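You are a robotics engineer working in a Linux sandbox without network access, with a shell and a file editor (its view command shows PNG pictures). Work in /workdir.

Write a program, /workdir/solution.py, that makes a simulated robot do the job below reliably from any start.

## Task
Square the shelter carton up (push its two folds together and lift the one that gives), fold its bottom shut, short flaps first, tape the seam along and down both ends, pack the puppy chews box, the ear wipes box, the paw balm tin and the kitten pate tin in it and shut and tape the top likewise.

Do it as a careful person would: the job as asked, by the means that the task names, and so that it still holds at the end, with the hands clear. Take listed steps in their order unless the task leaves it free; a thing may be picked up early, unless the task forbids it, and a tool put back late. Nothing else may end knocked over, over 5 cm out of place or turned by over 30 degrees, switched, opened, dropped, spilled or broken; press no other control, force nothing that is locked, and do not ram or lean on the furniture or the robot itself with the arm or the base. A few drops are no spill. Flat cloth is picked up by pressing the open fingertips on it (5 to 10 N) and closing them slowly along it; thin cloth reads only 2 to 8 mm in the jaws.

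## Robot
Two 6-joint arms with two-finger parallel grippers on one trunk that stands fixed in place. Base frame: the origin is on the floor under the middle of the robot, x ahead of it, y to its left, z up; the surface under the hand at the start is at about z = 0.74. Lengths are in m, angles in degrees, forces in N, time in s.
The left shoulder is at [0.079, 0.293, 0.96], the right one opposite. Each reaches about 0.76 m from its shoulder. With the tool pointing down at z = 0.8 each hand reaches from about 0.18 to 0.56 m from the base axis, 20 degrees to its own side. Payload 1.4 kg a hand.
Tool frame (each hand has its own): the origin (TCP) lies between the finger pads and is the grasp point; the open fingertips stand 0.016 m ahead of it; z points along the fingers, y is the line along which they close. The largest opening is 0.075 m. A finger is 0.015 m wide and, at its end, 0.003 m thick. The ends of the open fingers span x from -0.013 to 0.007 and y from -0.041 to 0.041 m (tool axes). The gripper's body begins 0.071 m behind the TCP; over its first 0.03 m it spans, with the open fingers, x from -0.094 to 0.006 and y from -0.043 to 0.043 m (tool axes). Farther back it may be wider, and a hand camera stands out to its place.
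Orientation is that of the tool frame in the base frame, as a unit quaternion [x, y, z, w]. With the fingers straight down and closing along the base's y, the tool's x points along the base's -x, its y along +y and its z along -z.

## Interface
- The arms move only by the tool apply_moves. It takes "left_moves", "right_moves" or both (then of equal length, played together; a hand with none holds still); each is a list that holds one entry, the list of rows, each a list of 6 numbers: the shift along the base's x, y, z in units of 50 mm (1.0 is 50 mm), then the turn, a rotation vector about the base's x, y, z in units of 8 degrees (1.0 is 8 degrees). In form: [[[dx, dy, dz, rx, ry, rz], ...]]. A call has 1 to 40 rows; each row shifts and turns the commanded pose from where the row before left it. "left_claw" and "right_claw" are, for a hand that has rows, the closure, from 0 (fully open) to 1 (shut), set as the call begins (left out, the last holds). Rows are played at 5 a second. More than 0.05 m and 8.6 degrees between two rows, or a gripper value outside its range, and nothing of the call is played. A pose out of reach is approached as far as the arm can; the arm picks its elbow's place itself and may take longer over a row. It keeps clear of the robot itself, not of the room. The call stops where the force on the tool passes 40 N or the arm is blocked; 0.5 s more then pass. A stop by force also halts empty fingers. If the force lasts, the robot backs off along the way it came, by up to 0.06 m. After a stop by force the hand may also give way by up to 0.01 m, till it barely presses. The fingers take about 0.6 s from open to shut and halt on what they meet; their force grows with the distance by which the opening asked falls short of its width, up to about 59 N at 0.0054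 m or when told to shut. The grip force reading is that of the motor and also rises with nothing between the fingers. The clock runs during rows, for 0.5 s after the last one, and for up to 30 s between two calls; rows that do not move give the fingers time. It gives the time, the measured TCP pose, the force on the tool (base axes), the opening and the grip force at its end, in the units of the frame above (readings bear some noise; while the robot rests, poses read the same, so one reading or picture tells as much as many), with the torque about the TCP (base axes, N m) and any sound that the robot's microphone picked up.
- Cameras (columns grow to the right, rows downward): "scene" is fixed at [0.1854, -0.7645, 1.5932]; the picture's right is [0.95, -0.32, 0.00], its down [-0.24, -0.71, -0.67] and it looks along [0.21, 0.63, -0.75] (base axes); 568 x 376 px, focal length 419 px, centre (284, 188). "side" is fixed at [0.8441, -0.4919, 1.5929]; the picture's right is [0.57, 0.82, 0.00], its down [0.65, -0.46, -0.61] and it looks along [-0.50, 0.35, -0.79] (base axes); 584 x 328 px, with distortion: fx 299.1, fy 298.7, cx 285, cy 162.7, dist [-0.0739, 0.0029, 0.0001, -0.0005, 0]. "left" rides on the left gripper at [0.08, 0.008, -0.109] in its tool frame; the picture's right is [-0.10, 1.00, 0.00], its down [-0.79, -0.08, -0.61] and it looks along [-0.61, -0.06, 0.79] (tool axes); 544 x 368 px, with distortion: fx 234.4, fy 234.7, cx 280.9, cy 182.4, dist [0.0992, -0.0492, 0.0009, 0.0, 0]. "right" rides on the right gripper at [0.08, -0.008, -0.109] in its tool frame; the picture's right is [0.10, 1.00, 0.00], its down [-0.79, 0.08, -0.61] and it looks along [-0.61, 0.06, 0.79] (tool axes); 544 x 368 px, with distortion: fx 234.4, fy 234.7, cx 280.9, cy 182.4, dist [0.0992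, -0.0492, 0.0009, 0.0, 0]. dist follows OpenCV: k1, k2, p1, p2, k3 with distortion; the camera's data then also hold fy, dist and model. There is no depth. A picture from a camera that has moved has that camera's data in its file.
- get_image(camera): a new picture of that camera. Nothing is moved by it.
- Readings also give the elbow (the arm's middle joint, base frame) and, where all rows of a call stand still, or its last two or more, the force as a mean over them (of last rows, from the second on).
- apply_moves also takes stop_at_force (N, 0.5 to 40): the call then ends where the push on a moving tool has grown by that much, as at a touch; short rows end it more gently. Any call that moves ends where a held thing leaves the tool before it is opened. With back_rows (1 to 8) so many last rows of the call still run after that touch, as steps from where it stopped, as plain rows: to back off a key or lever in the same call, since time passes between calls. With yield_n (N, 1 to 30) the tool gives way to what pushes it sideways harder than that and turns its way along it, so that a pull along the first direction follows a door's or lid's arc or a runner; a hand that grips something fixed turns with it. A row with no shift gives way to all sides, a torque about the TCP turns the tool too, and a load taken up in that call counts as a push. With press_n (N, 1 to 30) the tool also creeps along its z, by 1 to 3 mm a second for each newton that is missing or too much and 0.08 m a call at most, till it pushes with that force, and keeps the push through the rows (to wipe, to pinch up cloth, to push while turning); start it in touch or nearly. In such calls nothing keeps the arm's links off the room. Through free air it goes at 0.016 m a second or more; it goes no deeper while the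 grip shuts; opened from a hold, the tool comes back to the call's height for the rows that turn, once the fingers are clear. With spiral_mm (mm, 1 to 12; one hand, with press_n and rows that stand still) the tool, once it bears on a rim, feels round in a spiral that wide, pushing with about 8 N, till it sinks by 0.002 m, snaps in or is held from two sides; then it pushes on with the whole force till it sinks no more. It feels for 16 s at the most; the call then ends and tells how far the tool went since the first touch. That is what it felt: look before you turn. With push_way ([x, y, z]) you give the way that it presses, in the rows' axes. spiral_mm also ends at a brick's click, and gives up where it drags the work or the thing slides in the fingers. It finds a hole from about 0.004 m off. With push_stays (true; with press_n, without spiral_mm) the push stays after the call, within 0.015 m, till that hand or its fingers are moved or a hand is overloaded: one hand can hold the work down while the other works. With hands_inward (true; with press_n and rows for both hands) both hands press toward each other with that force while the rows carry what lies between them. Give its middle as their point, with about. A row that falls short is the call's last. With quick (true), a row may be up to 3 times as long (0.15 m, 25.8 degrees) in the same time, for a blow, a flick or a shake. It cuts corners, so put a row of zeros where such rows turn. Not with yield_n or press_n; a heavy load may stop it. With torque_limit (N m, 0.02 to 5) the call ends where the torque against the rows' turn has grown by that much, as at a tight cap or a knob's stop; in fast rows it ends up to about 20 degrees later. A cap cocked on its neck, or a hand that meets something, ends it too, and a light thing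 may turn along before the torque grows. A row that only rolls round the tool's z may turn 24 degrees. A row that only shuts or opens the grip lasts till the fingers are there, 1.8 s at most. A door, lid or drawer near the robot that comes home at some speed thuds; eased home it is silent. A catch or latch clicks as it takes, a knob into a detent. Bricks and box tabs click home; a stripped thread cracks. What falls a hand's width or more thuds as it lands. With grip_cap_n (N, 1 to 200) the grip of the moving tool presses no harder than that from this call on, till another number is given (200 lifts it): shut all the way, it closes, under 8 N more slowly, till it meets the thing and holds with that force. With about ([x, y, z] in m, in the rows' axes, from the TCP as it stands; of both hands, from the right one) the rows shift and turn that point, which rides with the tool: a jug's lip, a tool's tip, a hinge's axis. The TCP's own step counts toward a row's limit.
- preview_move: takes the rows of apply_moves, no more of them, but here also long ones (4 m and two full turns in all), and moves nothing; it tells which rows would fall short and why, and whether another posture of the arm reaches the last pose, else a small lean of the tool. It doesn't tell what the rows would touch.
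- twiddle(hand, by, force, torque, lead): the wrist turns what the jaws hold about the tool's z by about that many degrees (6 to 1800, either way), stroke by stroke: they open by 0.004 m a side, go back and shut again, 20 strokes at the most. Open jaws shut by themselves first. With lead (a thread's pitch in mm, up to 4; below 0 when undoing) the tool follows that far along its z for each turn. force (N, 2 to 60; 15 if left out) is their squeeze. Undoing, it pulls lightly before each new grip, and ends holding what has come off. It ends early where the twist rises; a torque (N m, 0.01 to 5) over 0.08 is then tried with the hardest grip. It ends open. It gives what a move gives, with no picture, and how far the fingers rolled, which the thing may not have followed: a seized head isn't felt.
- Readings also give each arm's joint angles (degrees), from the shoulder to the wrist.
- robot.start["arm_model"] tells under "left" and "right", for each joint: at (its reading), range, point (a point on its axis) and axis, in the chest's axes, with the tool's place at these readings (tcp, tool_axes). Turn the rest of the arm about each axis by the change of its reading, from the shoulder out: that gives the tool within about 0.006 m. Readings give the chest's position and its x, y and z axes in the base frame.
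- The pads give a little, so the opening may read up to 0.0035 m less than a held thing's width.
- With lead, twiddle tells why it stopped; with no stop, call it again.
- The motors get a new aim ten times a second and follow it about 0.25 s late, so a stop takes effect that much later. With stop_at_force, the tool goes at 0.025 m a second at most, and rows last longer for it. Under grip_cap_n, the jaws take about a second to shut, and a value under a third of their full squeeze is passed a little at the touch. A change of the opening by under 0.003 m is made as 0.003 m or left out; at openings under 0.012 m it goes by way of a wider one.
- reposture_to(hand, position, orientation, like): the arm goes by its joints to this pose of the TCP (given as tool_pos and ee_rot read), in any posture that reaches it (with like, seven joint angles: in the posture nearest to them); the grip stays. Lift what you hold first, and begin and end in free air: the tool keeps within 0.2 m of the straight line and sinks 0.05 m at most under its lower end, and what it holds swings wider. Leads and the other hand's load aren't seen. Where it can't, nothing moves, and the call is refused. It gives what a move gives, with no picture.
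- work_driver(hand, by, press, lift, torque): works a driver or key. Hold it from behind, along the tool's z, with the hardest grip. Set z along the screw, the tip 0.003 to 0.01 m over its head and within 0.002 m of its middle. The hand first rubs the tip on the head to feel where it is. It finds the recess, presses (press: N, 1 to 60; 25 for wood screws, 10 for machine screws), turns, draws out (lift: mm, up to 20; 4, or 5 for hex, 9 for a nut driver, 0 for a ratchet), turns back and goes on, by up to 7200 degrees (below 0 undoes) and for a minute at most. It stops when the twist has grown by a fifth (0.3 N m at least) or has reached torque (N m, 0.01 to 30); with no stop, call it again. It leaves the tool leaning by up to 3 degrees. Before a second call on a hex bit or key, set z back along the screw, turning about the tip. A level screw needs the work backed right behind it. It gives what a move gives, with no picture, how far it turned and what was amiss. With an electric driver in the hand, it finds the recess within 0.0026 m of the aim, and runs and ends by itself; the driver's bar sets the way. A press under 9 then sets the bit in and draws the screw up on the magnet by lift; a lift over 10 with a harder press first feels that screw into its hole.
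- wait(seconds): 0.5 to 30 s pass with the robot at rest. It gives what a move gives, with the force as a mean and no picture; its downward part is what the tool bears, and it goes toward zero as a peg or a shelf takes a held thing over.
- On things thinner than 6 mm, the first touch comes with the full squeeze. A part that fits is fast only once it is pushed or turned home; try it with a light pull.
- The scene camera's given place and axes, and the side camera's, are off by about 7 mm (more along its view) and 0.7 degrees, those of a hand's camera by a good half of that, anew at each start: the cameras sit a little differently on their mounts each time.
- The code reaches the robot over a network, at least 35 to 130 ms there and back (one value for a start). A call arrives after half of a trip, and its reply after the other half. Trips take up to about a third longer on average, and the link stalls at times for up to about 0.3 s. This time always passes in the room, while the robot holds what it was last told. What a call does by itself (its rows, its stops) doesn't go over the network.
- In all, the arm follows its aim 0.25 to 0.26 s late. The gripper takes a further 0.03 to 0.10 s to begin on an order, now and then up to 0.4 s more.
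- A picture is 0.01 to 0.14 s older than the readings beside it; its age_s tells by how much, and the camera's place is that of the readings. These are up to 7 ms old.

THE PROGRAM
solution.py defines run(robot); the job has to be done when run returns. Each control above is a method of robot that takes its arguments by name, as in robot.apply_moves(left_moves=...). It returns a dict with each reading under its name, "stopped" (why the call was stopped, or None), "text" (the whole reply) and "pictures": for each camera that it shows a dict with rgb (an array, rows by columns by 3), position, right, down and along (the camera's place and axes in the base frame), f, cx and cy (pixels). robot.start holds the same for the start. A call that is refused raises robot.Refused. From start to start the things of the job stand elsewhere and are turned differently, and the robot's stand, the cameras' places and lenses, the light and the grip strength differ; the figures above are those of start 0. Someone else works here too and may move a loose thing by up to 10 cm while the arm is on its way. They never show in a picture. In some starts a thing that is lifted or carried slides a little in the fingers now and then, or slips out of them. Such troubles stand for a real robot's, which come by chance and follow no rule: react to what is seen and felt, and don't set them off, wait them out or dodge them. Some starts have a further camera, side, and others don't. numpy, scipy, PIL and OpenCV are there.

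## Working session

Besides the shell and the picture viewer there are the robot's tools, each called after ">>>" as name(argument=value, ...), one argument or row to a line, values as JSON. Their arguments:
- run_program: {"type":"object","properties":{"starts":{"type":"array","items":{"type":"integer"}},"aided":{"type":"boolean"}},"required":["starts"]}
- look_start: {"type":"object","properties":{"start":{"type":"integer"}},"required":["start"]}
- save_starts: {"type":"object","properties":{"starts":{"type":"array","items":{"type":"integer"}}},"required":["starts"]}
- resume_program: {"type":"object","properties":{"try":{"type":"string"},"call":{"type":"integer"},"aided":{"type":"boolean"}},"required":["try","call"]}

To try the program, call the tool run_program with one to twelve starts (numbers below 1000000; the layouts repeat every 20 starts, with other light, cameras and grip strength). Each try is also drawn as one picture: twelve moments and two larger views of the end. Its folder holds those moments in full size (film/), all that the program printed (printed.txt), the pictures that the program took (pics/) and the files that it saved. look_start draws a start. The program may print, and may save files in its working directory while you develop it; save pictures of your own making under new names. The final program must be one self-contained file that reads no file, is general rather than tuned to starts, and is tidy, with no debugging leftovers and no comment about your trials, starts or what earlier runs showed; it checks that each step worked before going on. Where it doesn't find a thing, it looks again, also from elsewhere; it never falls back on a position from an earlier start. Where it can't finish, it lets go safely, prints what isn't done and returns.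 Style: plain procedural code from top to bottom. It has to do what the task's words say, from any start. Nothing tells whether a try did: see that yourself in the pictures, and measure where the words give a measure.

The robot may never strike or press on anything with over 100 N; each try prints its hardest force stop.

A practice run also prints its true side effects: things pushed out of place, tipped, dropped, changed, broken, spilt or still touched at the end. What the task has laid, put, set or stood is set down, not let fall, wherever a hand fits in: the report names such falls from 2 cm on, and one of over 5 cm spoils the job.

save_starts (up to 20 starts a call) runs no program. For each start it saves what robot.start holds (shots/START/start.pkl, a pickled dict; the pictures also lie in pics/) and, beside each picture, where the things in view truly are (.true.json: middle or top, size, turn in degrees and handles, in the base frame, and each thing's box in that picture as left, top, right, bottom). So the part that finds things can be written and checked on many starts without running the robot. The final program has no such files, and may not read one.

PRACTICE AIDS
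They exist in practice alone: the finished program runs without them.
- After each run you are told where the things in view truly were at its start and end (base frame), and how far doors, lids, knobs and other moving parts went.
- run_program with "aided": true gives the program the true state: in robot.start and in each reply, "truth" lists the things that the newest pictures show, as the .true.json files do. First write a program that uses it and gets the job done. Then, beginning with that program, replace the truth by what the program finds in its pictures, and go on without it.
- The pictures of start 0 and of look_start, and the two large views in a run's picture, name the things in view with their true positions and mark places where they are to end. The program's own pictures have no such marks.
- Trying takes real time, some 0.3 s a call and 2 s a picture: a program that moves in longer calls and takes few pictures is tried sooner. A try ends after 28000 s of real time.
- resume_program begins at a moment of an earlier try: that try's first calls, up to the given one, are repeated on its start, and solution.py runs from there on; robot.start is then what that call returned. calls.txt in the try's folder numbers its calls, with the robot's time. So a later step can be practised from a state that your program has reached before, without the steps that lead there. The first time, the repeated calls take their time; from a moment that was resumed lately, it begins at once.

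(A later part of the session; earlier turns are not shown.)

```bash
cd /workdir && ls && ls src tmp dev && wc -l src/*
```

```text
__pycache__
dev
mk.sh
mkr.sh
pics
runs
shots
solution.py
src
start0
tmp
dev:
col.py
e1.py
e10.py
e11.py
e12.py
e13.py
e14.py
e15.py
e16.py
e17.py
e18.py
e19.py
e2.py
e20.py
e21.py
e22.py
e23.py
e24.py
e25.py
e3.py
e4.py
e5.py
e6.py
e7.py
e8.py
e9.py
find.py
fit.py
gun.py
kin.py
lib0.py
lib1.py
sq.py
st.py
trav.py
vis.py

src:
a_base.py
b_move.py
c_see.py
d_survey.py
e_things.py
f_look.py
g_goods.py
h_gun.py
i_carton.py
j_tape.py
k_run.py

tmp:
a.png
all.sh
b.png
base.py
c.png
cal.pkl
cal.py
cal2.py
cal3.pkl
cal3.py
cal4.py
cal5.py
crop.py
dry.py
ed.py
keep.pkl
lab.py
lay.pkl
lg.sh
mock.py
mont.py
new.py
o0
o1
plan.py
scene0.png
scene1.png
side0.png
side1.png
spies.py
t.py
t2.py
two.sh
up.py
v.sh
  254 src/a_base.py
  110 src/b_move.py
  224 src/c_see.py
  147 src/d_survey.py
  106 src/e_things.py
  154 src/f_look.py
  148 src/g_goods.py
   66 src/h_gun.py
  255 src/i_carton.py
  119 src/j_tape.py
   42 src/k_run.py
 1625 total
```

```bash
cd /workdir && cat src/a_base.py src/b_move.py; cat tmp/ed.py
```

```text
"""Sets the shelter carton up, tapes its bottom, packs the four goods and tapes its top.

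Lengths are in metres, angles in degrees. The arms are calibrated against their cameras first; from
then on all poses are true poses in the base frame, and only move() and tool() deal with the readings.
"""
import functools
import itertools
import math

import cv2
import numpy as np
from scipy.spatial.transform import Rotation

X, Y, Z = np.eye(3)
SIDE = {'left': 1.0, 'right': -1.0}
OTHER = {'left': 'right', 'right': 'left'}
TABLE = 0.74
STATE = {}


class Failed(Exception):
    """A step could not be done."""


# ---------------------------------------------------------------- geometry

def vec(*values):
    return np.array(values, float)


def unit(v):
    return v / np.linalg.norm(v, axis=-1, keepdims=True)


def sin(angle):
    return math.sin(math.radians(angle))


def cos(angle):
    return math.cos(math.radians(angle))


def tan(angle):
    return math.tan(math.radians(angle))


def atan(y, x):
    return math.degrees(math.atan2(y, x))


def wrap(angle, period=360):
    return (angle + period / 2) % period - period / 2


def turn(rotation):
    """The matrix of a rotation vector."""
    return cv2.Rodrigues(np.radians(rotation))[0]


def turn_between(start, end):
    return np.degrees(Rotation.from_matrix(end @ start.T).as_rotvec())


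def frame(z, x):
    """Axes whose z is the given one and whose x lies nearest to the given one."""
    z = unit(z)
    x = unit(x - z * (x @ z))
    return np.column_stack([x, np.cross(z, x), z])


def nudged(p, R, change):
    """A pose shifted and turned in its own axes."""
    return p + R @ change[:3], R @ turn(change[3:])


def block(half, middle=0 * Z):
    return middle + half * np.array(list(itertools.product((-1, 1), repeat=3)))


def drum(radius, heights, middle=0 * Z):
    return middle + np.array([(radius * cos(a), radius * sin(a), z) for a in range(0, 360, 15) for z in heights])


def solve(misfit, x, spread, rounds, trust=1.0):
    """Robust least squares for unknowns that are expected within spread of zero."""
    for _ in range(rounds):
        r = misfit(x)
        J = np.stack([(misfit(x + 1e-3 * d) - r) / 1e-3 for d in np.diag(spread)], 1)
        weight = trust / (1 + r * r)
        x = x - spread * np.linalg.solve((J.T * weight) @ J + np.eye(len(x)), J.T @ (weight * r) + x / spread)
    return x


# ---------------------------------------------------------------- arm model

Q_LOW = vec(-148, -88, 25, -88, 2, -118)
Q_HIGH = vec(173, 118, 175, 88, 178, 118)
UPPER, FORE, FORE_UP, WRIST, HAND, CRANK, FINGER = 0.264, 0.245, 0.06, 0.0739, 0.1664, 0.044, 0.016
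SAG = vec(0, 0, 0, 0.45, 0.45, 0.45)
GIVE = vec(0.174, 0.174, 0.143, 4.18, 4.24, 5.21) + SAG


def chain(hand, q):
    """The tool's place and axes at these joint angles, with a point on each joint's axis and that axis."""
    s = SIDE[hand]
    root = vec(0.06, 0.3 * s, 0.96)
    R1 = turn(-s * q[0] * Z)
    R2 = R1 @ turn(q[1] * Y)
    R3 = R2 @ turn(q[2] * Y)
    R4 = R3 @ turn(q[3] * Y)
    R = R4 @ turn(-s * (q[4] - 90) * X) @ turn(-s * q[5] * Z)
    shoulder = root + 0.02 * R1[:, 0]
    elbow = shoulder + UPPER * R2[:, 2]
    wrist = elbow + R3 @ [-FORE_UP, 0, FORE]
    knuckle = wrist + WRIST * R4[:, 2]
    points = np.array([root, shoulder, elbow, wrist, knuckle, knuckle])
    axes = np.array([-s * Z, R1[:, 1], R1[:, 1], R1[:, 1], -s * R4[:, 0], -s * R[:, 2]])
    return knuckle + R @ [CRANK, 0, HAND], R, points, axes


def joints_for(hand, p, R):
    """The joint angles of a tool pose; beyond the arm's length the elbow comes out below its limit."""
    s = SIDE[hand]
    w = p - R @ [CRANK, 0, HAND] - [0.06, 0.3 * s, 0.96]
    swing = atan(w[1], w[0])
    R = turn(-swing * Z) @ R
    pitch = (atan(R[0, 2], R[2, 2]) + 30) % 360 - 30
    R = turn(-pitch * Y) @ R
    side = atan(-R[1, 2], R[2, 2])
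    R = turn(-side * X) @ R
    out, up = math.hypot(w[0], w[1]) - 0.02 - WRIST * sin(pitch), w[2] - WRIST * cos(pitch)
    fore = math.hypot(FORE, FORE_UP)
    stretch = (out * out + up * up - UPPER ** 2 - fore ** 2) / (2 * UPPER * fore)
    bend = math.degrees(math.acos(max(-1.0, min(1.0, stretch))))
    lift = atan(out, up) - atan(fore * sin(bend), UPPER + fore * cos(bend))
    elbow = bend + atan(FORE_UP, FORE)
    return vec(-s * swing, lift, elbow, pitch - lift - elbow, 90 - s * side, -s * atan(R[1, 0], R[0, 0]))


def joint_torques(links, forces):
    """The torques that forces, each given with its point, put on the joints."""
    return sum((links[3] * np.cross(point - links[2], force)).sum(1) for force, point in forces)


def droop(hand, q):
    """How far the wrist's joints sag under the gripper's weight, unseen by the readings."""
    links = chain(hand, q)
    motor = links[2][4] + 0.05 * SIDE[hand] * links[3][4]
    body = links[0] + links[1] @ [-0.04, 0, -0.1]
    return SAG * joint_torques(links, [(-4.6 * Z, motor), (-3.9 * Z, links[2][4]), (-6.9 * Z, body)]) * [1, 1, 1, 1, 1, 0]


def read_pose(hand, reading):
    return np.array(reading[hand + '_tool_pos']), Rotation.from_quat(reading[hand + '_ee_rot']).as_matrix()


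def motor_angles(hand, p, R):
    """The joint readings at which the tool truly has this pose."""
    arm = STATE['arms'][hand]
    q = joints_for(hand, p - arm['shift'], R)
    return q - arm['offsets'] - droop(hand, q)


def true_pose(hand, q):
    """The true pose of the tool at these joint readings."""
    arm = STATE['arms'][hand]
    q = q + arm['offsets']
    p, R = chain(hand, q + droop(hand, q))[:2]
    return p + arm['shift'], R


def tool(hand):
    return true_pose(hand, joints_for(hand, *read_pose(hand, STATE['reading'])))


def fingertip(hand):
    p, R = tool(hand)
    return p + FINGER * R[:, 2]


def opening(hand):
    return STATE['reading'][hand + '_gripper_width']


def margin(q):
    """Degrees left to the nearest joint limit."""
    return min((q - Q_LOW).min(), (Q_HIGH - q).min())


def loaded(hand, p, R, forces):
    """The pose to aim at so that the soft arm stands at p, R while it exerts forces, each at its point."""
    shift = STATE['arms'][hand]['shift']
    q = joints_for(hand, p - shift, R)
    if q[2] < Q_LOW[2]:
        return p, R
    p, R = chain(hand, q + GIVE * joint_torques(chain(hand, q), forces))[:2]
    return p + shift, R


def touch(hand, point, R, force=0 * Z):
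    """The pose to aim at so that the fingertips press at point with this force."""
    return loaded(hand, point - FINGER * R[:, 2], R, [(force, point)])


# ---------------------------------------------------------------- free space

def balls_along(a, b, radius_a, radius_b, count):
    return np.linspace([*a, radius_a], [*b, radius_b], count)


@functools.lru_cache(None)
def hand_balls(width):
    """Balls (x, y, z, radius) that cover the gripper and its camera, in the tool's frame."""
    parts = [balls_along((-0.044, 0, -0.12), (-0.044, 0, -0.166), 0.031, 0.031, 3),
             balls_along((0, 0, -0.125), (0.06, 0, -0.12), 0.008, 0.008, 4), [(0.085, 0, -0.118, 0.02)]]
    for s in (-1, 1):
        end, root = s * (width / 2 + 0.002), s * min(width / 2 + 0.02, 0.05)
        parts += [balls_along((0.001, end, 0.004), (-0.003, root, -0.066), 0.005, 0.009, 6),
                  balls_along((-0.014, end, 0.004), (-0.08, root, -0.066), 0.005, 0.009, 7),
                  balls_along((-0.009, s * 0.028, -0.086), (-0.079, s * 0.028, -0.086), 0.018, 0.018, 4)]
    return np.vstack(parts)


def placed(balls, p, R):
    return np.column_stack([balls[:, :3] @ R.T + p, balls[:, 3]])


def arm_balls(hand, p, R, width):
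    """Balls that cover the whole arm at this tool pose."""
    _, _, (_, shoulder, elbow, wrist, knuckle, _), axes = chain(hand, joints_for(hand, p, R))
    fore = wrist - elbow
    bend = elbow + 0.095 * fore + 0.222 * np.cross(fore, axes[2])
    motor = 0.068 * SIDE[hand] * axes[4]
    return np.vstack([placed(hand_balls(round(width, 2)), p, R),
                      balls_along(shoulder, elbow, 0.04, 0.045, 6)[1:], balls_along(bend, wrist, 0.042, 0.038, 7),
                      balls_along(knuckle + motor / 2, knuckle + motor, 0.036, 0.036, 2)])


def boxes(*items):
    """Boxes, each given by its middle, its axes as rows and its half sizes, gathered into three arrays."""
    return [np.array(part, float) for part in zip(*items)]


def box_gaps(balls, shape):
    """The gap between the balls and each of the boxes."""
    d = np.abs(np.einsum('bkj,nbj->nbk', shape[1], balls[:, None, :3] - shape[0])) - shape[2]
    return (np.linalg.norm(np.maximum(d, 0), axis=2) + np.minimum(d.max(2), 0) - balls[:, None, 3]).min(0)


def ball_gap(a, b):
    return (np.linalg.norm(a[:, None, :3] - b[:, :3], axis=2) - a[:, None, 3] - b[:, 3]).min()


TRUNK = [((0.045, 0, 0.868), np.eye(3), (0.115, 0.45, 0.025)), ((-0.045, 0, 1.3), np.eye(3), (0.04, 0.04, 0.42))]


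# ---------------------------------------------------------------- moving

REST = vec(-55, 0, 85, 70, 90, 0)


def move(ways, step=0.03, swing=7.0, pause=0, claw=None, **options):
    """Leads the hands through their lists of poses, in step with each other; tells whether they got through."""
    aims = {hand: [STATE['aim'][hand]] for hand in ways}
    for hand, way in ways.items():
        for pose in way:
            q = motor_angles(hand, *pose)
            if margin(q) < 0.5:
                raise Failed(f'the {hand} hand cannot reach its next pose')
            aims[hand].append(chain(hand, q)[:2])
    legs = {hand: [np.r_[b[0] - a[0], turn_between(a[1], b[1])] for a, b in zip(way, way[1:])]
            for hand, way in aims.items()}
    rows = {hand: [] for hand in ways}
    for together in zip(*legs.values()):
        count = 1 + int(max(max(np.linalg.norm(leg[:3]) / step, np.linalg.norm(leg[3:]) / swing) for leg in together))
        for hand, leg in zip(legs, together):
            rows[hand] += [(leg / count / [0.05, 0.05, 0.05, 8, 8, 8]).tolist()] * count
    for hand in ways:
        rows[hand] += [[0.0] * 6] * pause
        if claw is not None:
            options[hand + '_claw'] = claw
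    for first in range(0, max(map(len, rows.values())), 40):
        reading = STATE['robot'].apply_moves(**options, **{f'{hand}_moves': [rows[hand][first:first + 40]] for hand in ways})
        STATE['reading'] = reading
        if reading['stopped'] or any('out of reach' in key for key in reading):
            STATE['aim'].update({hand: read_pose(hand, reading) for hand in ways})
            return False
    STATE['aim'].update({hand: way[-1] for hand, way in aims.items()})
    return True


def grip(hand, claw, pause=3, **options):
    move({hand: []}, pause=pause, claw=claw, **options)


def body(hand, p, R):
    """Balls that cover the arm and what it holds."""
    return np.vstack([arm_balls(hand, p, R, opening(hand)), placed(STATE['held'][hand], p, R)])


def route(hand, goal):
    """A free way by the joints from the hand's present aim to a pose."""
    start, end = joints_for(hand, *STATE['aim'][hand]), motor_angles(hand, *goal)
    other, shape = body(OTHER[hand], *tool(OTHER[hand])), boxes(*obstacles())

    def gaps(q):
        balls = body(hand, *true_pose(hand, q))
        return np.r_[box_gaps(balls, shape), ball_gap(balls, other)]

    def line(corners, pace):
        return np.vstack([np.linspace(a, b, int(np.abs(b - a).max() / pace) + 2)[1:] for a, b in zip(corners, corners[1:])])

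    ends = np.minimum(gaps(start), gaps(end))
    dice = np.random.default_rng(0)
    for attempt in range(1500):
        need = np.minimum(ends - 0.004, 0.035 if attempt < 500 else 0.015)
        shares = np.sort(dice.random((min(attempt, 1 + attempt // 300 % 2), 6)), 0)
        corners = start + (end - start) * shares + dice.normal(0, 6 + attempt % 300 / 12, shares.shape)
        corners = [start, *np.clip(corners, Q_LOW + 8, Q_HIGH - 8), end]
        if all((gaps(q) >= need).all() for q in itertools.chain(corners[1:-1], line(corners, 4))):
            return [true_pose(hand, q) for q in line(corners, 11)]
    raise Failed(f'the {hand} hand finds no free way')


def travel(hand, goal, claw=None):
    """Takes a hand through free air to a pose."""
    for _ in range(2):
        if move({hand: route(hand, goal)}, step=0.045, swing=8.4, claw=claw):
            return
        p, R = tool(hand)
        move({hand: [(p + 0.02 * (X + Z), R)]})
    raise Failed(f'the {hand} hand was stopped on its way')


def rest(hand):
    travel(hand, true_pose(hand, REST))


def ease(hand, poses, width=0.0, things=()):
    """How well a hand can take all these poses: 1 or more with room to spare, below 0 not at all."""
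    trunk, others = boxes(*TRUNK), boxes(*STATE['room'], *things)
    worst = np.inf
    for p, R in poses:
        worst = min(worst, margin(motor_angles(hand, p, R)) / 8)
        if worst < 0:
            break
        balls = arm_balls(hand, p, R, width)
        stem = balls[np.linalg.norm(balls[:, :3] - p, axis=1) > 0.04 + width / 4]
        worst = min(worst, box_gaps(balls, trunk).min() / 0.025, box_gaps(stem, others).min() / 0.008)
    return worst


def choose(options, score, what):
    """The first of the options that scores 1, else the best that is possible at all."""
    best, best_score = None, 0.1
    for option in options:
        value = score(option)
        if value >= 1:
            return option
        if value > best_score:
            best, best_score = option, value
    if best is None:
        raise Failed(f'no posture to {what}')
    return best
import glob,re
def F(k): return glob.glob(f'/workdir/src/{k}_*.py')[0] if len(k)==1 else k
def sub(f,*pairs):
    f=F(f); s=open(f).read()
    for a,b in zip(pairs[::2],pairs[1::2]):
        assert a in s,(f,a); s=s.replace(a,b)
    open(f,'w').write(s)
def redef(f,name,text):
    """replace a top-level function"""
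    f=F(f); s=open(f).read(); m=re.search(r'^def '+name+r'\(.*?(?=\n\n\n|\n*\Z)',s,re.S|re.M); assert m,name
    open(f,'w').write(s[:m.start()]+text.strip('\n')+s[m.end():] if text else s[:m.start()-3]+s[m.end():])
```

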